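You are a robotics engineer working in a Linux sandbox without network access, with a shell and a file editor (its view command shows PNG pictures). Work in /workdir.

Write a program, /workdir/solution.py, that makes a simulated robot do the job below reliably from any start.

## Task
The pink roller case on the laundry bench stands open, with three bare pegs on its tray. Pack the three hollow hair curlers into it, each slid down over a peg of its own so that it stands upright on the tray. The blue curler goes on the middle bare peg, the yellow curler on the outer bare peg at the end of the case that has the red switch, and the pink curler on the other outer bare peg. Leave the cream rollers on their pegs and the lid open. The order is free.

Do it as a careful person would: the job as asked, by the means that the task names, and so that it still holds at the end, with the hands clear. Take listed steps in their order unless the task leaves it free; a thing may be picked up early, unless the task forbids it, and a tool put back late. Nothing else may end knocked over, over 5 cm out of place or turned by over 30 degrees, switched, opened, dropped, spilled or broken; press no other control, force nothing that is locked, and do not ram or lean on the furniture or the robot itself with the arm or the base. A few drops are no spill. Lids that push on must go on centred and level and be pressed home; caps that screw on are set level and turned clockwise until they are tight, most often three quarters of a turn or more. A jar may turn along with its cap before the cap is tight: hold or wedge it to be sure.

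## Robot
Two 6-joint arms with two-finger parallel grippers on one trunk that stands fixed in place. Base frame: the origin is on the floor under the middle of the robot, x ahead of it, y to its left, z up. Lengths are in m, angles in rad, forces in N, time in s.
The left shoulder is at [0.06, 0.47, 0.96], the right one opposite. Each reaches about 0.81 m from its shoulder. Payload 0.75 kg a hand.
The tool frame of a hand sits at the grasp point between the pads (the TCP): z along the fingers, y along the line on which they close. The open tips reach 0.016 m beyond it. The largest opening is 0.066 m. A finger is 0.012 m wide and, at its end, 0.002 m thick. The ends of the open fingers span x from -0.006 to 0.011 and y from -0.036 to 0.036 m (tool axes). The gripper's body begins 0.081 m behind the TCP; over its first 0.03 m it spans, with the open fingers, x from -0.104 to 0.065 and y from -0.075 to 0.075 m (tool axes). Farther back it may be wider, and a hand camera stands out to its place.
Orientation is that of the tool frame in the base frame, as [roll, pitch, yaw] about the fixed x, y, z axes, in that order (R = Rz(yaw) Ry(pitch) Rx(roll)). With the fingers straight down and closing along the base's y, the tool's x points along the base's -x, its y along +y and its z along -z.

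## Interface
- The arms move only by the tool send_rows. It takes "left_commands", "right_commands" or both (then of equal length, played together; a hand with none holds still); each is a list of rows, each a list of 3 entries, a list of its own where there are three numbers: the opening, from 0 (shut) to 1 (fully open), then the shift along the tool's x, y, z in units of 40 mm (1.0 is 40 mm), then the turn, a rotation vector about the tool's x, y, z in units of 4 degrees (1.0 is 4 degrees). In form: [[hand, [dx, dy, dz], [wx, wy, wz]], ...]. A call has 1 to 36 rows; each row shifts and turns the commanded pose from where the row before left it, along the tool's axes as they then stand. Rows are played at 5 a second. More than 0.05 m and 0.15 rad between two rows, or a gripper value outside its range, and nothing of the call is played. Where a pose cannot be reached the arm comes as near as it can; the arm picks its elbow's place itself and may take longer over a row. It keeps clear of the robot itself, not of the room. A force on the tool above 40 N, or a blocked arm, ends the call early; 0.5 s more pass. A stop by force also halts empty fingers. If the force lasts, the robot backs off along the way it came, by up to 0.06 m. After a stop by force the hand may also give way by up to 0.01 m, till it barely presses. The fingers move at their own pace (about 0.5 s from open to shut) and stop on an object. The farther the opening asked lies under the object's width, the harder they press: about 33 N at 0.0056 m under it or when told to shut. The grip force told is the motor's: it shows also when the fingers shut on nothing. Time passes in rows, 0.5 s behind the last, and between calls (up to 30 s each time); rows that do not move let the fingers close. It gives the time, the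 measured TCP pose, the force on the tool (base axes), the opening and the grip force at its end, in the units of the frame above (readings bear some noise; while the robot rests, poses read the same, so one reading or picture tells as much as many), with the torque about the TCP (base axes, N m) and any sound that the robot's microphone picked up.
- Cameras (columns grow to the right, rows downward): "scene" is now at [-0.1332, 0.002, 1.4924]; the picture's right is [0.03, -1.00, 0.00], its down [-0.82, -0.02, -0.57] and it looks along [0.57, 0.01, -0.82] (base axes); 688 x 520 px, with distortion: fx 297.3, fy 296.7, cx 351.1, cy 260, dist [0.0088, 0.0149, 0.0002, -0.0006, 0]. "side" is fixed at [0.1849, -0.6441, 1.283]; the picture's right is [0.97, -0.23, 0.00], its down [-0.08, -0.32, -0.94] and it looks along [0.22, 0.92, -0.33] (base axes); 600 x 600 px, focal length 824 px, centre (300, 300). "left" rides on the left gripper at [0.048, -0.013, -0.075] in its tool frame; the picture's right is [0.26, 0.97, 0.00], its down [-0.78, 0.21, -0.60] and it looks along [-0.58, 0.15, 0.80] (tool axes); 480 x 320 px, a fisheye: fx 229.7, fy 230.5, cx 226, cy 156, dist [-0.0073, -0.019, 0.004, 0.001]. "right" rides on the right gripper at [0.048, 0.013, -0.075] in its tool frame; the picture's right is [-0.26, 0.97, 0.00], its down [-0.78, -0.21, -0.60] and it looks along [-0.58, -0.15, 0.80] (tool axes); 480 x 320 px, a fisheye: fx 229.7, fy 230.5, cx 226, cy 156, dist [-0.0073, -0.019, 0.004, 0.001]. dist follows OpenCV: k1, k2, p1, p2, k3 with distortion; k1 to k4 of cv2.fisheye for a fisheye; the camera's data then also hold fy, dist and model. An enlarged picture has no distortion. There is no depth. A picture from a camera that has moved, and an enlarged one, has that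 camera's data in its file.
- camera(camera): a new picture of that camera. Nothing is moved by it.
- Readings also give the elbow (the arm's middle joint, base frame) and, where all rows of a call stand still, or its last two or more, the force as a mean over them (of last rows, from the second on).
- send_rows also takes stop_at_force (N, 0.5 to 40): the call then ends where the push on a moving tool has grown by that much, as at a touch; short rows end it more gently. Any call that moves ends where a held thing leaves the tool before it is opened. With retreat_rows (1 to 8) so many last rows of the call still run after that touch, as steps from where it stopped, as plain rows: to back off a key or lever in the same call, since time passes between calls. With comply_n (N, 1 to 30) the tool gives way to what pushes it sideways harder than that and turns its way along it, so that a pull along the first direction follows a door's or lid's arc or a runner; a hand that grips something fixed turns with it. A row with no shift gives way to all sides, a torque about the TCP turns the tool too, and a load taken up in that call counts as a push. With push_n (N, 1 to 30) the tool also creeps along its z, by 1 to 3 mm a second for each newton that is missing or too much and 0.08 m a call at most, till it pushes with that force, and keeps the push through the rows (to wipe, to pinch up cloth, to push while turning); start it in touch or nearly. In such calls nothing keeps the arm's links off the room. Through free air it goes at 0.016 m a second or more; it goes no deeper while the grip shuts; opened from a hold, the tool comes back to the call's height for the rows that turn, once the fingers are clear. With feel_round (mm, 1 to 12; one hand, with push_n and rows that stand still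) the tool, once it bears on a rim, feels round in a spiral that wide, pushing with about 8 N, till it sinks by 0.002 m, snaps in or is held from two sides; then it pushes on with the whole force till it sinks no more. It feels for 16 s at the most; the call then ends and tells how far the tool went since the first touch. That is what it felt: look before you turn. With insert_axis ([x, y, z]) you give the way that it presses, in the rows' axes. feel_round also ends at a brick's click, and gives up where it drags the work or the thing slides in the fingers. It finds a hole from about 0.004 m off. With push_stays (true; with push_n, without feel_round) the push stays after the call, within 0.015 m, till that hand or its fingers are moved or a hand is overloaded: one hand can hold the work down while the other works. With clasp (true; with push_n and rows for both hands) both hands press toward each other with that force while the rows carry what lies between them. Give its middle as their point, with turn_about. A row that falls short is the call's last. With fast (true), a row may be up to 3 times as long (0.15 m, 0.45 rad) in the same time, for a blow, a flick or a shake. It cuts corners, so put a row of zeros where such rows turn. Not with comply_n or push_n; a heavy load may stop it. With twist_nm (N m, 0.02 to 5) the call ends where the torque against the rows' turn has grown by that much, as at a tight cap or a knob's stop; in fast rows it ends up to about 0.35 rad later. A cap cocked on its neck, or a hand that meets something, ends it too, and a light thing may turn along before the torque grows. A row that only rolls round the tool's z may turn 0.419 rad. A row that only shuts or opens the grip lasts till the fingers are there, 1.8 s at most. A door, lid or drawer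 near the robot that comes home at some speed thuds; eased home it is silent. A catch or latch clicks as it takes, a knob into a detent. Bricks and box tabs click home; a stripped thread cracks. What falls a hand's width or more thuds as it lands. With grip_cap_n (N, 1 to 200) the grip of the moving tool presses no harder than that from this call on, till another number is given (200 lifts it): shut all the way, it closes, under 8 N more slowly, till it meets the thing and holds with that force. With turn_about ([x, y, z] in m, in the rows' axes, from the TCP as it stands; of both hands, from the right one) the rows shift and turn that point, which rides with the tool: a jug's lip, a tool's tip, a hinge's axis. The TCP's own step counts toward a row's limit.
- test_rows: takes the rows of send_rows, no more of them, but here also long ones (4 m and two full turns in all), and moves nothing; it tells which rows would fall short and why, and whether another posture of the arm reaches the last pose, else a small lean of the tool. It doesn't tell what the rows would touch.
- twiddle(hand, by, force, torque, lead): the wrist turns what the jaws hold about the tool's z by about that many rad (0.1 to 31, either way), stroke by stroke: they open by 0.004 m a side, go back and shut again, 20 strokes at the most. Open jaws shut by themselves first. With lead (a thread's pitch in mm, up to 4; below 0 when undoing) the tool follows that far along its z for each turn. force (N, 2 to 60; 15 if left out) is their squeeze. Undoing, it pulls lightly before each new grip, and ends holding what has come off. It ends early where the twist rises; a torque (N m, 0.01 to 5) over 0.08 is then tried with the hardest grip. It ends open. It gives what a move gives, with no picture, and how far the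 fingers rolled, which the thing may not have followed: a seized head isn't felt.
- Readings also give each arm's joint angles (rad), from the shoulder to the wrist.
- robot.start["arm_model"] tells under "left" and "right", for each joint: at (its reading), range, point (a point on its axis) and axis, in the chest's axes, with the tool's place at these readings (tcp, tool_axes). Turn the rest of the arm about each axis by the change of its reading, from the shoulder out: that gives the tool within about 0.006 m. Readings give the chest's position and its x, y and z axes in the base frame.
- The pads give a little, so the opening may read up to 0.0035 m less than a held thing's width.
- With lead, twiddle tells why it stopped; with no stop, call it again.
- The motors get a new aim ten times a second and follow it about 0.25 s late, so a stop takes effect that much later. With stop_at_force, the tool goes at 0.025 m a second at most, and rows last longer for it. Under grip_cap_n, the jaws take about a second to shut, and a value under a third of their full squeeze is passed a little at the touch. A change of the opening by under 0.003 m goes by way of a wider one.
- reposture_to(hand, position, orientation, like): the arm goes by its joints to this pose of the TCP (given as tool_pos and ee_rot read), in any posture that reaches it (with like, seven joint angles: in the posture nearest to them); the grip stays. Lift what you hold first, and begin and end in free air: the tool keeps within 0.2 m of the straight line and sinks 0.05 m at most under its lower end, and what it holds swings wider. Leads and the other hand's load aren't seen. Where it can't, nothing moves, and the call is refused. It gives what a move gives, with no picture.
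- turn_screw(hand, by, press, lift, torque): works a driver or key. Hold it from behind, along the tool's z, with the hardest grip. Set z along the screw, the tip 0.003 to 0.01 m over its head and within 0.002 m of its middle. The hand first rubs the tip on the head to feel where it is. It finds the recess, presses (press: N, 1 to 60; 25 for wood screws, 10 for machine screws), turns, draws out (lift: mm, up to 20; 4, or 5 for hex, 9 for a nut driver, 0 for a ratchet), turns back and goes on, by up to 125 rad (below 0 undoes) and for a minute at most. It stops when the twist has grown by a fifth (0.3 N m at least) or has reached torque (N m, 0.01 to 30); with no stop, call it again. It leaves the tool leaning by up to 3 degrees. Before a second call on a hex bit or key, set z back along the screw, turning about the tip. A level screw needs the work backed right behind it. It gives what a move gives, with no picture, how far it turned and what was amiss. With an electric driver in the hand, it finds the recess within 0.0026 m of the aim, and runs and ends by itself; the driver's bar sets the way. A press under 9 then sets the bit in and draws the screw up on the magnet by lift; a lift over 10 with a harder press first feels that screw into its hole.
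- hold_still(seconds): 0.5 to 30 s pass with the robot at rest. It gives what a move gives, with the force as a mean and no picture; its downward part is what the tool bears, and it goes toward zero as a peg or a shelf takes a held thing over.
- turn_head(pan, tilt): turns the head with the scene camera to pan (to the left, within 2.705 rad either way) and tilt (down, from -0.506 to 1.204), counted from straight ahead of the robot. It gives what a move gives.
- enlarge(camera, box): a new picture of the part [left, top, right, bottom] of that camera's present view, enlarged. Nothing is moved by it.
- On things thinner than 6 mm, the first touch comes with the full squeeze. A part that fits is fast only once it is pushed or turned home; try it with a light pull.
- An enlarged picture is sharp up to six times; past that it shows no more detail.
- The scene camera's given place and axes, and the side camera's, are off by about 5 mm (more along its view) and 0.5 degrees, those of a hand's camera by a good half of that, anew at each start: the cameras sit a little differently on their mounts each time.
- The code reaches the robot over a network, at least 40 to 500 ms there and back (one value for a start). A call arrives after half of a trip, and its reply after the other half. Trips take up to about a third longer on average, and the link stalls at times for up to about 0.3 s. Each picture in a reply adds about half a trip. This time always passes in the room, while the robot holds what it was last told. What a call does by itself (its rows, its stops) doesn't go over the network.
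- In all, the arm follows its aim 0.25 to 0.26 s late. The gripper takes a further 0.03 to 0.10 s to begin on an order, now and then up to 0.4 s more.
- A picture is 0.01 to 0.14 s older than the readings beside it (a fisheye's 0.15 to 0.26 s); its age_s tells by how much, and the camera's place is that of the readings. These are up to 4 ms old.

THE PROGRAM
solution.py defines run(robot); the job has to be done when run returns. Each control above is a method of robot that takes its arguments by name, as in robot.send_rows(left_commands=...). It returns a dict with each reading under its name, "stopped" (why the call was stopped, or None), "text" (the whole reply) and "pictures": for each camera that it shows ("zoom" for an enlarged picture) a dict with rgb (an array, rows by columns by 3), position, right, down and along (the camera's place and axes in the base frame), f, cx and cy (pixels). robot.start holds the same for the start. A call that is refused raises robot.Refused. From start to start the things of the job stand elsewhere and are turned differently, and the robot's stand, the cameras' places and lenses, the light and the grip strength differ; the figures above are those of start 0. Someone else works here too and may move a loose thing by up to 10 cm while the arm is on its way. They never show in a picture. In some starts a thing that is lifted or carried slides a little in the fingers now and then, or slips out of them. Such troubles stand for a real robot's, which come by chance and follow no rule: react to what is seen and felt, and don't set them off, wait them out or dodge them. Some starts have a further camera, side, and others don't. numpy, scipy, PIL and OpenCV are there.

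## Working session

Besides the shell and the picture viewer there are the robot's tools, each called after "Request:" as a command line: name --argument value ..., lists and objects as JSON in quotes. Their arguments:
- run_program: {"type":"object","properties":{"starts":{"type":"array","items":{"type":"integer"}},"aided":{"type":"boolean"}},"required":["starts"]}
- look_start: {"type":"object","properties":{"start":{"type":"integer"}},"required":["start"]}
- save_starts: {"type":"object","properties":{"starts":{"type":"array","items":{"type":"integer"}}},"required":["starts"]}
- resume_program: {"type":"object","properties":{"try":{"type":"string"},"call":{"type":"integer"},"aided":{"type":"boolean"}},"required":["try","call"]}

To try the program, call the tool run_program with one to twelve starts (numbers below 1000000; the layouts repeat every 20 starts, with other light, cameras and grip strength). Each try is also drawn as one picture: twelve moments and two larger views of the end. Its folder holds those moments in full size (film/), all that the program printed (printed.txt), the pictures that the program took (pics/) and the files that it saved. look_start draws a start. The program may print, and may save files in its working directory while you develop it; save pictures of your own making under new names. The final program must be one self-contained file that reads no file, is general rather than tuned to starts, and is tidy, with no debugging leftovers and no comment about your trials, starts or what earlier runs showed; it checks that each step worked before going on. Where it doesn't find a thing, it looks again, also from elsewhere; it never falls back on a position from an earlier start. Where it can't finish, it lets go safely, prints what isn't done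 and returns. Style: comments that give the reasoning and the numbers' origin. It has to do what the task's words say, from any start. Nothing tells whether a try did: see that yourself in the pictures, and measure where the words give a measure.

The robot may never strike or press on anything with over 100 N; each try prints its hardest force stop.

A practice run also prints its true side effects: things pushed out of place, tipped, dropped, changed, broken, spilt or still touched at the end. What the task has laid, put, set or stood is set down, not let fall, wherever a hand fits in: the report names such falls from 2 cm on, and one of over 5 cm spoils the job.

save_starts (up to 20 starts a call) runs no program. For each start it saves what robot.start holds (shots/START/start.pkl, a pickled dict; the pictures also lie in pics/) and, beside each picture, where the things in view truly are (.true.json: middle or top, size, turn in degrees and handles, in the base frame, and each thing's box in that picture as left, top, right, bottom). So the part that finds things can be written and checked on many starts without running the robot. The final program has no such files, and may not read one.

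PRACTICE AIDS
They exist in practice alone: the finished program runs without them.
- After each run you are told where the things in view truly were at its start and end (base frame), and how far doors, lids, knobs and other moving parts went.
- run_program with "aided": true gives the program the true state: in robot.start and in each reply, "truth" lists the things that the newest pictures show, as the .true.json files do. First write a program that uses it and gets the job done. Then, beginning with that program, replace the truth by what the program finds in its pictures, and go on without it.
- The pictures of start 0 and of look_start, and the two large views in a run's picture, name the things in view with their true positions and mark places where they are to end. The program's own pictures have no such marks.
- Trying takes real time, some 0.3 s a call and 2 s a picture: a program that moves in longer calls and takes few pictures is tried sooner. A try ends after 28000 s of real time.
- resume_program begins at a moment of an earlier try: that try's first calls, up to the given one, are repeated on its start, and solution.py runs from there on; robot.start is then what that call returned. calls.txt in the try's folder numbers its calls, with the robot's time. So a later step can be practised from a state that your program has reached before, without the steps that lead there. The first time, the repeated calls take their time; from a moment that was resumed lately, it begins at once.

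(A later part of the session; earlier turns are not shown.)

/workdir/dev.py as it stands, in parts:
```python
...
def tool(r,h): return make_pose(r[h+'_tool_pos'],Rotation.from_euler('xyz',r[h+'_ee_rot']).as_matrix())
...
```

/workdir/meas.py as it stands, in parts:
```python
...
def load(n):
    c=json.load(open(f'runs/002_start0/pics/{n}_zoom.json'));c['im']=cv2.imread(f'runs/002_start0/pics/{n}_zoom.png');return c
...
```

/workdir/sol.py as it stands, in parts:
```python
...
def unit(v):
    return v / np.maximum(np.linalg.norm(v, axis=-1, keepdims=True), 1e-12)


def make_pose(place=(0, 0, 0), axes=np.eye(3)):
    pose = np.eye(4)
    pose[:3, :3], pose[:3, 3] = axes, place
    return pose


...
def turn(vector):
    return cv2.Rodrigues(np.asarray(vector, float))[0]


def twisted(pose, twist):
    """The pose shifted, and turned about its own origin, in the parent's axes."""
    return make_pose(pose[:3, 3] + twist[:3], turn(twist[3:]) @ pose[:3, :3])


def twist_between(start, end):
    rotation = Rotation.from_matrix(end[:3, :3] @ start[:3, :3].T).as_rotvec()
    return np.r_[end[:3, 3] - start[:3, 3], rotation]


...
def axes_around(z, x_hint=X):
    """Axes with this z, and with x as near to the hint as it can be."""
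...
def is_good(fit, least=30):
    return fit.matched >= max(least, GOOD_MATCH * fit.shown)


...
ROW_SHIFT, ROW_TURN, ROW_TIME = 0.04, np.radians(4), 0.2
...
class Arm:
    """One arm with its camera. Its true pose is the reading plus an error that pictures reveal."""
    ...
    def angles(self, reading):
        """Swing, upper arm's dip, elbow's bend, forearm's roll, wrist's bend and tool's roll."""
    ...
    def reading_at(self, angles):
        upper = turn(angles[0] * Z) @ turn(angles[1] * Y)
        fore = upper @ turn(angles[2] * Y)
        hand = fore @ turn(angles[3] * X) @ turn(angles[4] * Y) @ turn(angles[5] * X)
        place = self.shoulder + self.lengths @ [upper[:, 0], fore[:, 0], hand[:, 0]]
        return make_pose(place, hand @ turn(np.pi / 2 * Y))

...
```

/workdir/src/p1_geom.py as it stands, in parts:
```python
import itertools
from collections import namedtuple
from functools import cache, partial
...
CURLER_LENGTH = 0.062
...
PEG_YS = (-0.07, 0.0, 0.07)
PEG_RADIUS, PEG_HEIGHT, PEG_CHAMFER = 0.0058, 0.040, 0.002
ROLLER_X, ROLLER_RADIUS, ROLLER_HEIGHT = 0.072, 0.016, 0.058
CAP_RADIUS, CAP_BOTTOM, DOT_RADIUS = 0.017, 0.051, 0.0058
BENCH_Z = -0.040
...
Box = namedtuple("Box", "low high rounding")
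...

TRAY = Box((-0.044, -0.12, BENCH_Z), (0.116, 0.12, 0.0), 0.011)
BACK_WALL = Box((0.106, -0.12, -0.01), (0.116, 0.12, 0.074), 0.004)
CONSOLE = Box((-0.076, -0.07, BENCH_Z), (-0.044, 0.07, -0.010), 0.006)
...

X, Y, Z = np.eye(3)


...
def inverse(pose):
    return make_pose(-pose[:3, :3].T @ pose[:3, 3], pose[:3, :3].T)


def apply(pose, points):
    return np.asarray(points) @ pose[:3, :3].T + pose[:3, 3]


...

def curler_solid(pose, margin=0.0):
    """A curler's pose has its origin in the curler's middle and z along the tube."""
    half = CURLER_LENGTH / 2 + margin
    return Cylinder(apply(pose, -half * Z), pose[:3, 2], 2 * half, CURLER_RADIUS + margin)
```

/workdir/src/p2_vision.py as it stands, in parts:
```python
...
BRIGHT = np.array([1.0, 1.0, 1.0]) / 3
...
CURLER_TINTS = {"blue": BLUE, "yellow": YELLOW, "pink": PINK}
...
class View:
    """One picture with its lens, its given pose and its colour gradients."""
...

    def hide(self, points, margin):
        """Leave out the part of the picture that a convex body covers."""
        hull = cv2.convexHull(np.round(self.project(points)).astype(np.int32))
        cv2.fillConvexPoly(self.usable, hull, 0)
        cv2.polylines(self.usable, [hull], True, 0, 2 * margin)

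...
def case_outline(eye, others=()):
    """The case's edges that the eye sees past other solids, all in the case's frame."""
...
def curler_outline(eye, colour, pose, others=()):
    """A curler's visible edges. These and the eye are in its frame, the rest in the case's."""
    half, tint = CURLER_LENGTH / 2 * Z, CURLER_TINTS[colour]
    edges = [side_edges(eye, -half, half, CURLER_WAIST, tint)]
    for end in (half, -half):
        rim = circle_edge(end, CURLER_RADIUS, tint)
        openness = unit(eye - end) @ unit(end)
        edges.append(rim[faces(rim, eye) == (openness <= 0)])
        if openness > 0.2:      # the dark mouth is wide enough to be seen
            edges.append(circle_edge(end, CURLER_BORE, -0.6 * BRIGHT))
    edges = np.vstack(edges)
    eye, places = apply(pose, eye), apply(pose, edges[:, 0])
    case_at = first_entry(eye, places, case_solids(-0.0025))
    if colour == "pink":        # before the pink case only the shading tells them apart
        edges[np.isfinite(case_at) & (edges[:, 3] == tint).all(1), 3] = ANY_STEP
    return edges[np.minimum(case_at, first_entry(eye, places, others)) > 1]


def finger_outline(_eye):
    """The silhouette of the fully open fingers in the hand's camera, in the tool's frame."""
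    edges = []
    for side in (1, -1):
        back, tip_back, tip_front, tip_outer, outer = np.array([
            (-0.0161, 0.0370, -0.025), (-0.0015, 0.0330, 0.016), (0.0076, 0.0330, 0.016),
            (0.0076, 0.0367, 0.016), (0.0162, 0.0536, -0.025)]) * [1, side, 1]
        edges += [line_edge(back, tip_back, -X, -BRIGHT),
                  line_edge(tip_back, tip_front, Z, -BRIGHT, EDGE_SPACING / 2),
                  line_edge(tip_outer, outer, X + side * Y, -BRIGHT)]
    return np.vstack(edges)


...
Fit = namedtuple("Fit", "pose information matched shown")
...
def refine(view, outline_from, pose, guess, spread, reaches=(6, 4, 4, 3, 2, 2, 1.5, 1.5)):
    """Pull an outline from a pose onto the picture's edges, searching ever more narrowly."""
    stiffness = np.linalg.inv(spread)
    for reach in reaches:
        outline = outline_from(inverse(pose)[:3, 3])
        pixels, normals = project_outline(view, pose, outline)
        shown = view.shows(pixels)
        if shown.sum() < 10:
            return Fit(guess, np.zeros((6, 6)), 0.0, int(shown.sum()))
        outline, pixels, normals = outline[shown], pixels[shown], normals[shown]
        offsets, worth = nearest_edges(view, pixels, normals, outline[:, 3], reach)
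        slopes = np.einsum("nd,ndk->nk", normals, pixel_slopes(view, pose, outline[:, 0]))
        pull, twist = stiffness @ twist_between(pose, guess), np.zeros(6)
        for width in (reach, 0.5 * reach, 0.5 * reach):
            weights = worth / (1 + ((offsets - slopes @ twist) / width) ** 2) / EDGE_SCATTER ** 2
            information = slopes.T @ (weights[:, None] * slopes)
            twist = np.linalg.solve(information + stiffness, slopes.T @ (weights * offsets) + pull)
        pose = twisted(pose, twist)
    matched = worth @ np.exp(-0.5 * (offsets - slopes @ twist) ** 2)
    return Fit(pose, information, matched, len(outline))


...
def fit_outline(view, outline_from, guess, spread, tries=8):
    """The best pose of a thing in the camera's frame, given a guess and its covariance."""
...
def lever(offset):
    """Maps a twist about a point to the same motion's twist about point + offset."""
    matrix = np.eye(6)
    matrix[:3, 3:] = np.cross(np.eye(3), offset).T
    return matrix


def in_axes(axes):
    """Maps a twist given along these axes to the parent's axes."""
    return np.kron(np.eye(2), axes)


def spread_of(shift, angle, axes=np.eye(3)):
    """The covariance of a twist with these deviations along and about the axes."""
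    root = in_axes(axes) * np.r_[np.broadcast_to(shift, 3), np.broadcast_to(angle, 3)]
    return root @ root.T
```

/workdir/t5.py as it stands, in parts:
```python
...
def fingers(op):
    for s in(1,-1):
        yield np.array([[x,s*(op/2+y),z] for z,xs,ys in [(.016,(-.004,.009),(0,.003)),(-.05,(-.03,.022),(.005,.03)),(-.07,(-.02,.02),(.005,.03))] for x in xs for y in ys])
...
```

```bash
cd /workdir && cat > t10.py <<'E'
from dev import *
import types
np.set_printoptions(formatter={'float':lambda v:'%5.1f'%v})
for d,side in (('runs/006_start13','left'),('runs/006_start17','right')):
    L=pickle.load(open(d+'/log.pkl','rb'));rob=types.SimpleNamespace(start=L[0][2])
    arm=Arm(rob,side);cmd=arm.reading.copy()
    A=np.array([arm.angles(tool(r,side)) for n,kw,r in L if side+'_tool_pos' in r]);J=np.array([r[side+'_joint angles'] for n,kw,r in L if side+'_tool_pos' in r])[:,[0,1,3,4,5,6]]
    sg=np.sign([np.corrcoef(A[:,j],J[:,j])[0,1] for j in range(6)]);off=np.median(A-sg*J,axis=0);print(sg,off*1e3,'sd',(A-sg*J).std(0)*1e3)
    k=0
    for i,(n,kw,r) in enumerate(L):
        if n!='send_rows' or side+'_commands' not in kw: continue
        for h,s,w in kw[side+'_commands']: cmd=cmd@make_pose(np.array(s)*ROW_SHIFT,turn(np.array(w)*ROW_TURN))
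        q=sg*np.array(r[side+'_joint angles'])[[0,1,3,4,5,6]]+off
        if k<22: print(i,'dq',((q-qp) if k else 0*q)*1e3,'lead',(arm.angles(cmd)-q)*1e3,'read-fk',twist_between(arm.reading_at(q),tool(r,side))*1e3)
        qp=q;k+=1
E
python3 t10.py
```

```text
[ -1.0   1.0   1.0  -1.0   1.0  -1.0] [  0.5 -1374.9 -196.5  -0.7  -0.1  -1.1] sd [  0.9   0.7   0.8   1.2   1.0   1.7]
1 dq [ -0.0  -0.0   0.0  -0.0   0.0   0.0] lead [ -6.3  -9.8   3.6  10.2  -6.4  -1.4] read-fk [  0.1  -0.2  -0.1   0.0  -0.7  -1.5]
74 dq [-639.0 243.0 131.0 113.0 -596.0 -197.0] lead [ -5.6  13.7   3.5   4.3  -2.2  -8.0] read-fk [ -0.0   0.4   0.1   2.3  -1.2  -2.1]
76 dq [  4.0 279.0 -61.0  26.0 -223.0  24.0] lead [  0.7   9.1   1.6   3.3 -16.0  -2.1] read-fk [ -0.3  -0.1  -0.4   1.0  -1.5  -1.5]
78 dq [  0.0   2.0  -1.0   2.0  -2.0   0.0] lead [  0.7   7.1   2.6   1.3 -14.0  -2.1] read-fk [ -0.4   0.1   0.4  -0.7  -0.7  -0.5]
79 dq [  7.0 169.0 -70.0  19.0 -103.0 -24.0] lead [  0.7  10.7  -6.7  -4.7  -4.1   4.0] read-fk [ -0.2   0.1  -0.5   0.8   0.2  -2.0]
80 dq [  0.0   2.0 -11.0 -14.0  16.0  16.0] lead [ -3.9   9.0  -3.1   0.7  -4.2   0.1] read-fk [ -0.4  -0.3   0.1   0.3  -1.1  -1.0]
82 dq [ -2.0   0.0   0.0   6.0  -2.0  -7.0] lead [ -1.9   9.0  -3.1  -5.3  -2.2   7.1] read-fk [ -0.0  -0.2   0.1   0.9  -1.0  -0.9]
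84 dq [  0.0 -100.0 -173.0 -53.0 287.0  66.0] lead [ -1.4 -27.1  -5.5   6.0  -2.7  -5.6] read-fk [  0.1   0.2   0.2  -0.4  -1.1  -0.1]
85 dq [  0.0 -10.0  -8.0  21.0   3.0 -19.0] lead [ -2.4 -27.0  -3.6   2.1  -4.3  -4.4] read-fk [ -0.4  -0.3  -0.0   0.8  -0.7  -1.2]
87 dq [379.0  17.0 -32.0 -169.0 -12.0 284.0] lead [  0.8   7.5  -4.5   2.7  -2.5  -2.1] read-fk [ -0.3  -0.4  -0.1  -0.0  -0.4  -3.3]
89 dq [ -5.0  23.0  14.0  31.0 -30.0 -33.0] lead [ -7.1  10.1   3.0  15.3  -7.0  -9.9] read-fk [ -0.4   0.2  -1.0   2.5   1.9  -1.3]
90 dq [ -6.0   4.0 -12.0   7.0  -3.0  -2.0] lead [ -5.2   7.4  -3.6  13.4  -4.7  -3.6] read-fk [  0.1   0.2  -0.3  -0.1  -0.8  -1.4]
91 dq [  0.0   0.0   5.0   0.0  12.0   0.0] lead [ -0.3  -7.3  10.3   8.2  -5.3  -2.4] read-fk [  0.1   0.0  -0.0   0.1  -0.9  -1.1]
93 dq [  6.0  28.0  47.0 -12.0 -73.0  14.0] lead [ -1.3   9.8   1.4  10.4  -2.0  -5.5] read-fk [ -0.4  -0.1  -0.2   0.4  -0.2  -0.9]
94 dq [ -2.0   5.0 -15.0  12.0  14.0  -8.0] lead [ -4.0   5.8  -5.9   4.6  -1.0  -3.6] read-fk [  0.1  -0.6   0.9  -0.9  -3.0  -0.3]
95 dq [  0.0   0.0  12.0 -22.0  -7.0  17.0] lead [  0.0 -22.2   3.4   9.0  -4.6  -6.7] read-fk [ -0.0  -0.2   0.7  -1.7  -2.5  -0.4]
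97 dq [  3.0  -2.0 -23.0  14.0  24.0  -9.0] lead [ -3.0 -20.7  -2.0  15.2  -7.6 -11.2] read-fk [ -0.4  -0.3  -0.2   1.5  -0.3  -0.7]
98 dq [ -1.0   0.0  16.0  -7.0 -21.0   7.0] lead [ -6.0 -21.0   3.3  16.2  -4.2 -11.0] read-fk [ -0.4   0.0  -0.1   0.4   0.1  -0.4]
99 dq [  0.0  -2.0 -11.0  14.0  10.0  -8.0] lead [ -7.7 -13.2  -7.6  14.8   1.8 -13.9] read-fk [ -0.5  -0.5  -0.6   0.1  -0.2  -1.4]
101 dq [ -2.0   0.0  -3.0  -7.0   9.0   0.0] lead [ -0.6   8.7  -8.2   6.8   0.8  -1.7] read-fk [  0.2   0.1  -0.0   0.5   0.7   0.4]
102 dq [  2.0   2.0   7.0   0.0 -10.0   1.0] lead [ -1.3  11.5   0.3   4.5   0.3   4.1] read-fk [ -0.7  -0.5   0.2  -2.2  -1.0  -1.1]
104 dq [  0.0  33.0  31.0  -9.0 -56.0  16.0] lead [  1.6  10.1   6.6   6.2  -6.5  -0.2] read-fk [ -0.2  -0.1  -0.2   0.8   0.8  -3.0]
[  1.0   1.0   1.0   1.0   1.0   1.0] [ -0.5 -1375.6 -194.8   0.5  -1.3  -0.2] sd [  1.0   0.9   1.6   1.6   1.6   1.9]
2 dq [  0.0  -0.0   0.0   0.0   0.0  -0.0] lead [ 13.4 -13.4   3.3 -15.3   0.8  11.7] read-fk [ -0.1  -0.1   0.5  -0.8   1.6  -0.6]
6 dq [ 50.0 520.0 -95.0 754.0 -474.0 -1295.0] lead [  6.2   8.8  -3.9  -1.5 -10.5  -3.3] read-fk [ -0.8   0.4  -0.6  -1.2   2.1   3.3]
8 dq [137.0 197.0 -14.0  76.0 -248.0 -105.0] lead [  3.1  12.1  -8.5  -3.3  -7.3  -1.9] read-fk [ -0.1  -0.5  -0.6  -0.5   2.7   1.4]
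10 dq [  0.0   2.0  -1.0   0.0   0.0   0.0] lead [  3.1  10.1  -7.5  -3.3  -7.3  -1.9] read-fk [ -0.0  -0.0   0.6   0.8   0.4   1.0]
11 dq [ 66.0 145.0 -58.0  58.0 -105.0 -47.0] lead [  1.6  11.4 -10.8  -1.0  -2.2  -0.5] read-fk [ -0.0   0.4   0.6   2.8   0.8  -1.1]
13 dq [  2.0   0.0  -3.0   2.0  -2.0   0.0] lead [ -0.4  11.4  -7.8  -3.0  -0.2  -0.5] read-fk [ -0.7   0.1  -0.4   0.3   1.4   1.2]
15 dq [  1.0 -101.0 -152.0 -227.0 201.0 300.0] lead [ -0.5 -32.3  -3.4  -1.5  -5.2  -4.5] read-fk [ -0.2   0.3   0.9   1.3  -1.4   1.4]
16 dq [ -3.0 -18.0   5.0   7.0 -12.0 -10.0] lead [ -1.5 -34.0  12.8   2.7 -11.3  -8.1] read-fk [ -0.3   0.3   0.3  -0.2   0.2   2.4]
18 dq [338.0 396.0 -663.0 -841.0 -70.0 1286.0] lead [  3.1   4.7  -0.7  -7.3  -3.2   4.8] read-fk [ -0.2   0.0  -0.0  -0.8  -0.3   0.7]
20 dq [  6.0  16.0   3.0  28.0  -5.0 -28.0] lead [  1.8   5.6  11.0   0.2  -6.9  -0.8] read-fk [ -0.4   0.2   0.6   2.6  -1.8  -0.7]
21 dq [  0.0   3.0  -8.0  10.0  10.0 -10.0] lead [ -4.3   5.4   1.8  -5.1  -4.2   4.7] read-fk [ -0.0  -0.2  -0.2  -0.2   0.1   0.8]
22 dq [ -2.0   2.0   7.0 -16.0  -5.0  10.0] lead [ -2.9 -13.7  13.5  -3.4 -11.5  10.6] read-fk [  0.0  -0.3  -0.8  -0.1   1.4  -0.3]
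24 dq [  0.0   0.0  15.0  11.0 -21.0   6.0] lead [ -0.5 -29.9  13.0   2.9  -9.6   4.2] read-fk [  0.0  -0.3  -1.0  -1.1   0.7  -1.2]
25 dq [  0.0  -2.0   4.0   7.0   4.0  -4.0] lead [ -3.3 -40.1   9.5   0.1  -6.5  -0.1] read-fk [ -0.0   0.0  -0.5  -0.4   1.1  -2.1]
26 dq [  0.0 -14.0   3.0  -5.0 -11.0   0.0] lead [ -4.3 -37.5   4.0  -2.4  -6.7  -5.6] read-fk [  0.3  -0.6  -1.0  -1.8   0.8  -1.2]
28 dq [  0.0   0.0  63.0 -23.0 -68.0  21.0] lead [  1.6  -0.6   4.6   2.1   2.1  -3.7] read-fk [ -0.7   0.1  -1.1  -1.8   1.0   0.1]
29 dq [  2.0   9.0 -19.0  16.0  24.0 -16.0] lead [  0.1   2.7   2.1  -4.0  -7.4   3.6] read-fk [  0.3  -0.3   0.4   0.3   0.4  -2.8]
30 dq [  0.0   2.0  12.0 -13.0 -20.0  16.0] lead [ -0.7   5.1  15.6  -6.4 -10.2   3.0] read-fk [  0.2  -0.4  -0.7  -0.9   2.4  -2.8]
32 dq [  0.0  19.0  47.0 -12.0 -56.0   9.0] lead [  0.0   6.2  11.3  -8.7  -6.1   3.7] read-fk [  0.3  -0.4   0.2   2.0  -0.2  -0.5]
34 dq [  0.0   2.0   2.0   2.0  -2.0   0.0] lead [  0.0   4.2   9.3 -10.7  -4.1   3.7] read-fk [  0.4  -0.4  -0.3  -0.8  -0.7  -0.5]
35 dq [  0.0   2.0   0.0   0.0   0.0   0.0] lead [  0.0   2.2   9.3 -10.7  -4.1   3.7] read-fk [  0.4  -0.4   0.7  -0.8  -0.7  -0.5]
36 dq [ 21.0 -440.0 377.0 -18.0  73.0  21.0] lead [  4.2 -26.2   0.4  -1.4   8.3   0.8] read-fk [ -0.3   0.2  -0.4   0.0   0.2  -1.1]
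```

```bash
cd /workdir && python3 - <<'E'
import pickle,numpy as np
O=pickle.load(open('v/lead.pkl','rb'))
R=np.array([(r['q'][2],np.linalg.norm(r['F']),r['q'][4]) for rec in O.values() for r in rec])
for lo in np.arange(.4,1.5,.1):
    s=R[(R[:,0]>=lo)&(R[:,0]<lo+.1)]
    if len(s): print('%.1f'%lo,len(s),np.percentile(s[:,1],[50,90,100]).round(0),'wrist min %.2f'%s[:,2].min())
print(sorted([(round(max(np.linalg.norm(r['F']) for r in rec)),round(float(min(r['q'][2] for r in rec)),2),k[0][9:]+k[1][0]) for k,rec in O.items()])[::-1][:10])
E
```

```text
0.5 20 [24. 34. 35.] wrist min 0.66
0.6 58 [18. 32. 36.] wrist min 0.57
0.7 67 [15. 27. 35.] wrist min 0.54
0.8 60 [13. 25. 28.] wrist min 0.54
0.9 93 [12. 24. 27.] wrist min 0.60
1.0 92 [ 9. 22. 25.] wrist min 0.50
1.1 65 [11. 21. 25.] wrist min 0.56
1.2 87 [14. 19. 20.] wrist min 0.53
1.3 106 [10. 18. 21.] wrist min 0.55
1.4 137 [ 9. 16. 20.] wrist min 0.47
[(36, 0.53, '15r'), (35, 0.52, '2r'), (34, 0.55, '13r'), (33, 0.61, '4r'), (31, 0.76, '5l'), (31, 0.56, '6l'), (30, 0.71, '10r'), (30, 0.62, '17r'), (30, 0.56, '16r'), (30, 0.5, '3r')]
```

```bash
cd /workdir && cp -r src src_old && python3 - <<'E'
def sub(f,a,b):
    s=open(f).read();assert s.count(a)==1,(f,a,s.count(a));open(f,'w').write(s.replace(a,b))
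g,v,s,a='src/p1_geom.py','src/p2_vision.py','src/p3_search.py','src/p4_arm.py'
sub(g,'import itertools\nfrom collections import namedtuple','''"""Pack the three hair curlers onto the bare pegs of the roller case.

A curler has only 6 mm of play around its peg, while the arms' readings are off
by up to 10 mm and 6 degrees. So all work is done in the case's own frame, and
each picture is tied to that frame by fitting the case's outline to it.

Each round, the head camera finds the case and the curlers. One hand then takes
one curler to its peg, steered by its own camera, which also shows how the
curler sits in the fingers. Whatever goes wrong ends the round, and the next
round starts from what is then seen.
"""

import itertools
from collections import Counter, namedtuple''')
sub(g,'0.072, 0.016, 0.058','0.072, 0.0163, 0.058')
sub(g,'PEG_CHAMFER = 0.0058,','PEG_CHAMFER = 0.0057,')
sub(g,'BACK_WALL = Box((0.106, -0.12, -0.01), (0.116, 0.12, 0.074), 0.004)','BACK_WALL = Box((0.106, -0.1195, -0.01), (0.116, 0.1195, 0.0738), 0.0045)')
sub(g,'(0.116, 0.12, 0.0), 0.011)','(0.116, 0.12, 0.0), 0.0113)')
sub(g,'''X, Y, Z = np.eye(3)
''','''# Other things stand on the bench from 0.11 m left of the case on. The hands keep out of there.
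LEFT_CLUTTER = Box((-0.2, 0.23, BENCH_Z), (0.4, 0.6, 0.08), 0.0)

X, Y, Z = np.eye(3)
''')
sub(g,'''def curler_solid(''','''def tilt_of(curler):
    return np.arccos(min(abs(curler[2, 2]), 1.0))


def is_upright(curler):
    return tilt_of(curler) < np.radians(8)


def standing_at(spot):
    return make_pose(spot + CURLER_LENGTH / 2 * Z)


def curler_solid(''')

sub(v,'''    half, tint = CURLER_LENGTH / 2 * Z, CURLER_TINTS[colour]
''','''    half, tint = CURLER_LENGTH / 2 * Z, CURLER_TINTS[colour]
    if colour == "blue":        # in the hand's shadow it is more dark than blue
        tint = tint - 0.4 * BRIGHT
''')
sub(v,'''def finger_outline(_eye):''','''def landmark_outline(eye, curlers, packed):
    """The outline of the case together with the curlers that are packed, in the case's frame."""
    edges = [case_outline(eye, curler_solids(curlers, margin=0.003))]
    for colour in packed:
        pose = curlers[colour]
        own = curler_outline(apply(inverse(pose), eye), colour, pose, curler_solids(curlers, colour, 0.002))
        own[:, :3] = own[:, :3] @ pose[:3, :3].T
        own[:, 0] += pose[:3, 3]
        edges.append(own)
    return np.vstack(edges)


def finger_outline(_eye):''')
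open(g,'a').write('''def curler_solids(curlers, without=None, margin=0.0):
    return [curler_solid(pose, margin) for colour, pose in curlers.items() if colour != without]


''')
sub(v,'''    return Fit(pose, information, matched, len(outline))''','''    faint = ~outline[:, 3].any(axis=1)          # only about half of such edges show at all
    return Fit(pose, information, matched, len(outline) - 0.3 * faint.sum())''')
E
tail -22 src/p1_geom.py
```

```text
def tilt_of(curler):
    return np.arccos(min(abs(curler[2, 2]), 1.0))


def is_upright(curler):
    return tilt_of(curler) < np.radians(8)


def standing_at(spot):
    return make_pose(spot + CURLER_LENGTH / 2 * Z)


def curler_solid(pose, margin=0.0):
    """A curler's pose has its origin in the curler's middle and z along the tube."""
    half = CURLER_LENGTH / 2 + margin
    return Cylinder(apply(pose, -half * Z), pose[:3, 2], 2 * half, CURLER_RADIUS + margin)


def curler_solids(curlers, without=None, margin=0.0):
    return [curler_solid(pose, margin) for colour, pose in curlers.items() if colour != without]
```

```bash
cd /workdir && cat > src/p4_arm.py <<'E'
# -------------------------------------------------------------------- the arm

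FULL_OPENING = 0.066
ROW_SHIFT, ROW_TURN, ROW_TIME, ROWS_PER_CALL = 0.04, np.radians(4), 0.2, 36
BRISK, STEADY, GENTLE = 0.15, 0.08, 0.03        # m/s
TURN_RATE = 0.55                                # rad/s, three quarters of what rows allow

# A joint sticks until its command leads it by about this much (rad, from the
# shoulder out). Left alone, that would put the tool up to 15 mm off.
STICKING_LEAD = np.array([0.002, 0.014, 0.006, 0.002, 0.003, 0.002])


class Setback(Exception):
    """A step did not work; the job looks afresh and tries again."""


class Blocked(Exception):
    """An arm cannot get through what should be free air; the job ends."""


def finger_corners(opening, side):
    """Corners of a finger's cross-sections from its tip up, in the tool's frame: [3, 4, 3]."""
    sections = [(0.016, (-0.002, 0.008), (0.0, 0.003)),
                (-0.05, (-0.027, 0.026), (0.006, 0.030)),
                (-0.07, (-0.02, 0.02), (0.006, 0.028))]
    return np.array([[(x, side * (opening / 2 + y), z) for x in xs for y in ys]
                     for z, xs, ys in sections])


class Arm:
    """One arm with its camera. Its true pose is the reading plus an error that pictures reveal.

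    A "pose" is the true tool in the case's frame, a "reading" the read tool in the base
    frame, and a "path" an array of joint angles, one row for each point along it.
    """

    def __init__(self, robot, side):
        self.robot, self.side = robot, side
        start, model = robot.start, robot.start["arm_model"][side]
        chest = make_pose(start["chest position"], np.transpose(start["chest axes"]))
        joints = apply(chest, [model["point"][i] for i in (1, 3, 5)] + [model["tcp"]])
        self.shoulder = joints[0]
        self.lengths = np.linalg.norm(np.diff(joints, axis=0), axis=1)
        self._read(start)
        self.mount = inverse(self.reading) @ View(start["pictures"][side]).pose     # its camera
        self.mount_checked = False
        self.case = np.eye(4)                   # the case in the base frame
        self.error = np.zeros(6)                # twist from the read to the true tool
        self.error_spread = spread_of(0.012, 0.05)
        self.lead = np.zeros(6)
        self.asked_opening = FULL_OPENING
        self.parked = False

    def _read(self, reply):
        axes = Rotation.from_euler("xyz", reply[f"{self.side}_ee_rot"]).as_matrix()
        self.reading = make_pose(reply[f"{self.side}_tool_pos"], axes)
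        self.opening = reply[f"{self.side}_opening"]

    @property
    def holding(self):
        """A curler is 29 to 34 mm across, and the pads give by up to 3.5 mm."""
        return self.asked_opening == 0 and 0.022 < self.opening < 0.038

    @property
    def pose(self):
        return self.pose_for(self.reading)

    def pose_for(self, reading):
        return inverse(self.case) @ twisted(reading, self.error)

    def reading_for(self, pose):
        return twisted(self.case @ pose, -self.error)

    def angles(self, reading):
        """Swing, upper arm's dip, elbow's bend, forearm's roll, wrist's bend and tool's roll."""
        upper, fore, hand = self.lengths
        wrist = reading[:3, 3] - hand * reading[:3, 2] - self.shoulder
        bend = np.arccos(np.clip((wrist @ wrist - upper ** 2 - fore ** 2) / (2 * upper * fore), -1, 1))
        swing = np.arctan2(wrist[1], wrist[0])
        dip = (-np.arctan2(wrist[2], np.hypot(*wrist[:2]))
               - np.arctan2(fore * np.sin(bend), upper + fore * np.cos(bend)))
        rest = (turn(swing * Z) @ turn((dip + bend) * Y)).T @ reading[:3, :3] @ turn(-np.pi / 2 * Y)
        return np.array([swing, dip, bend, np.arctan2(rest[1, 0], -rest[2, 0]),
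                         np.arccos(np.clip(rest[0, 0], -1, 1)), np.arctan2(rest[0, 1], rest[0, 2])])

    def reading_at(self, angles):
        upper = turn(angles[0] * Z) @ turn(angles[1] * Y)
        fore = upper @ turn(angles[2] * Y)
        hand = fore @ turn(angles[3] * X) @ turn(angles[4] * Y) @ turn(angles[5] * X)
        place = self.shoulder + self.lengths @ [upper[:, 0], fore[:, 0], hand[:, 0]]
        return make_pose(place, hand @ turn(np.pi / 2 * Y))

    def line(self, pose):
        """The path straight from here to a pose."""
        twist = twist_between(self.reading, self.reading_for(pose))
        return np.array([self.angles(twisted(self.reading, share * twist))
                         for share in np.linspace(0, 1, 16)])

    def swing(self, reading, via=None):
        """The path that turns all joints evenly, so that none passes its limit on the way."""
        first = [self.angles(self.reading)] if via is None else self.line(via)
        return np.vstack([first, np.linspace(first[-1], self.angles(reading), 25)[1:]])

    def _send(self, rows):
        hand = self.asked_opening / FULL_OPENING
        rows = [[hand, list(row[:3] / ROW_SHIFT), list(row[3:] / ROW_TURN)] for row in rows]
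        reply = self.robot.send_rows(**{f"{self.side}_commands": rows})
        self._read(reply)
        return reply["stopped"]

    def follow(self, path, speed):
        """Go along a path, with each joint's command ahead by enough to overcome its friction."""
        tools = [self.reading_at(angles) for angles in path]
        steps = np.array([twist_between(a, b) for a, b in zip(tools, tools[1:])])
        shifts, turns = np.linalg.norm(steps.reshape(-1, 2, 3), axis=2).T
        due = np.cumsum(np.r_[0, np.maximum(shifts / speed, turns / TURN_RATE)]) / ROW_TIME
        # The last two rows are short, so that the arm does not swing past the end.
        ending = due[-1] - min(due[-1], 1) * np.array([0.5, 0.15, 0])
        moments = np.r_[np.linspace(0, ending[0], int(due[-1]) + 2)[1:-1], ending]
        angles, command, rows = path[0], self.reading_at(path[0] + self.lead), []
        for ahead in np.transpose([np.interp(moments, due, joint) for joint in path.T]):
            # A joint that turns by a quarter of its lead gets all of the lead.
            self.lead = np.clip(self.lead + 8 * (ahead - angles), -STICKING_LEAD, STICKING_LEAD)
            angles, previous, command = ahead, command, self.reading_at(ahead + self.lead)
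            rows.append(twist_between(np.eye(4), inverse(previous) @ command))
        rows += [np.zeros(6)] * 2               # pictures lag by up to 0.26 s
        stopped, self.parked = None, False
        while rows and not stopped:
            stopped, rows = self._send(rows[:ROWS_PER_CALL]), rows[ROWS_PER_CALL:]

        # The error drifts with the posture, and play adds a little at each move.
        drift = min(shifts.sum() / 0.25 + turns.sum(), 1)
        self.error_spread = self.error_spread + spread_of(0.001 + 0.004 * drift, 0.003 + 0.015 * drift)
        if stopped:
            self.lead = np.zeros(6)
            raise Setback(f"the {self.side} arm was stopped ({stopped})")
        reached = self.angles(self.reading)
        left_over = np.clip(angles + self.lead - reached, -STICKING_LEAD, STICKING_LEAD)
        sliding = (np.abs(reached - path[0]) > 0.004) & (np.abs(self.lead) >= STICKING_LEAD)
        self.lead = np.where(sliding, self.lead, left_over)

    def move(self, pose, speed=STEADY):
        self.follow(self.line(pose), speed)

    def settle(self, pose, speed=STEADY):
        """Move, and then make up for what the soft joints fell short."""
        self.move(pose, speed)
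        for _ in range(2):
            short = np.linalg.norm(self.pose[:3, 3] - pose[:3, 3])
            if short > 0.02:                    # more than friction explains
                raise Setback(f"the {self.side} hand is held back")
            if short > 0.002:
                self.move(pose, GENTLE)

    def travel(self, path_to, goal, speed=BRISK):
        """Go through free air. Friction alone can trip the force stop, so go on after one."""
        for pace in (speed, STEADY, GENTLE, GENTLE):
            try:
                return self.follow(path_to(goal), pace)
            except Setback as setback:
                reason = str(setback)
        raise Blocked(reason)

    def park(self):
        """Wait high in front of the shoulder, clear of the other arm and of the head's view."""
        if not self.parked:
            out = np.array([0.27, -0.11 * np.sign(self.shoulder[1]), 0.0])
            axes = axes_around(0.3 * unit(out) - Z, -out)
            self.travel(self.swing, make_pose(self.shoulder + out + 0.16 * Z, axes))
            self.parked = True

    def open_to(self, opening):
        self.asked_opening = opening
        self._send([np.zeros(6)] * 3)

    def look(self):
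        """A picture from the hand's camera, with the fingers left out."""
        reply = self.robot.camera(camera=self.side)
        self._read(reply)
        view = View(reply["pictures"][self.side])
        if not self.mount_checked and self.opening > FULL_OPENING - 0.001:
            # The camera sits some millimetres off its given place; the fingers show how far.
            guess = inverse(self.mount)
            about = lever(guess[:3, 3])
            fit = fit_outline(view, finger_outline, guess, about @ spread_of(0.003, 0.005) @ about.T)
            if fit.matched > 0.6 * fit.shown:
                self.mount, self.mount_checked = inverse(fit.pose), True
        for side in (1, -1):
            view.hide(apply(inverse(self.mount), finger_corners(self.opening, side).reshape(-1, 3)))
        return view

    def sight(self, view, outline_from, pose, own_spread, least):
        """Fit a thing expected at a pose in the case's frame, and return where it is, or None.

        What differs from the expected is shared between the thing and the arm's error by
        their covariances, as in a Kalman filter.
        """
        to_camera = inverse(self.pose @ self.mount)
        guess = to_camera @ pose
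        by_own = in_axes(to_camera[:3, :3])
        by_error = -by_own @ lever(pose[:3, 3] - self.pose[:3, 3]) @ in_axes(self.case[:3, :3].T)
        spread = by_error @ self.error_spread @ by_error.T + by_own @ own_spread @ by_own.T
        fit = fit_outline(view, outline_from, guess, spread)
        if not is_good(fit, least):
            return None
        gain = self.error_spread @ by_error.T @ np.linalg.inv(spread)
        narrowed = np.linalg.inv(np.linalg.inv(spread) + fit.information)
        true_tool = twisted(twisted(self.reading, self.error), gain @ twist_between(guess, fit.pose))
        self.error = twist_between(self.reading, true_tool)
        self.error_spread = self.error_spread - gain @ (spread - narrowed) @ gain.T
        return self.pose @ self.mount @ fit.pose


E
sed -i 's/def hide(self, points, margin):/def hide(self, points, margin=5):/' src/p2_vision.py
python3 - <<'E'
import pickle
L=pickle.load(open('/workdir/runs/006_start13/log.pkl','rb'))
for n,kw,r in L[3:12]: print(n,[k for k in r if not k.startswith('right')]) if n!='send_rows' else None
for n,kw,r in L[73:84]: print(n,r['t'],r.get('left_tool_pos'),r.get('left_ee_rot'),r.get('left_opening'),r.get('left_finger_force'))
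E
```

```text
camera ['stopped', 'text', 'taken', 'truth', 'pictures']
enlarge ['stopped', 'text', '3.84 times; it has an f, cx and cy of its own', 'truth', 'pictures']
enlarge ['stopped', 'text', '3.38 times; it has an f, cx and cy of its own', 'truth', 'pictures']
camera ['stopped', 'text', 'taken', 'truth', 'pictures']
camera ['stopped', 'text', 'taken', 'truth', 'pictures']Traceback (most recent call last):
  File "<stdin>", line 4, in <module>
KeyError: 't'
```

```bash
cd /workdir && python3 - <<'E'
from dev import *
D=[]
for d in ('runs/006_start13','runs/006_start16','runs/006_start12'):
  L=pickle.load(open(d+'/log.pkl','rb'))
  for i,(n,kw,r) in enumerate(L):
    if n=='camera' and kw['camera']!='scene':
        s=kw['camera'];m=inverse(tool(L[0][2],s))@View(L[0][2]['pictures'][s]).pose
        D.append(twist_between(tool(L[i-1][2],s),View(r['pictures'][s]).pose@inverse(m))*1e3)
D=np.array(D);print(D.mean(0),D.std(0),np.abs(D).max(0))
print(L[-3][2]['text'][-600:])
E
```

```text
[  -0.4    0.2   -0.0   -0.7   -0.4    0.2] [   0.3    0.4    0.3    1.2    1.3    1.0] [   1.1    0.9    0.8    4.2    2.9    3.6]
435, -0.476, 1.155, 1.014]
left_elbow: [0.1359, 0.3779, 1.242]
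right_tool_pos: [0.327, -0.3637, 1.121]
right_ee_rot: [3.126, 0.302, -2.763]
right_ft_force: [0.0, 0.0, 0.0]
right_mean force: [-0.16, 0.12, 0.02]
right_moment: [-0.01, 0.01, -0.02]
right_opening: 0.0659
right_finger_force: 0.2
right_joint angles: [0.365, -0.417, 0.0, 1.81, 0.019, 1.449, -0.016]
right_elbow: [-0.0033, -0.4941, 1.2578]
left joints allow a turn about the tool's z of: [4.014, -1.92]
chest position: [-0.0001, -0.0001, 0.9597]
chest axes: [[1.0, 0.0, 0.0], [0.0, 1.0, 0.0], [0.0, 0.0, 1.0]]
head pan, tilt: [0.171, 0.857]
```

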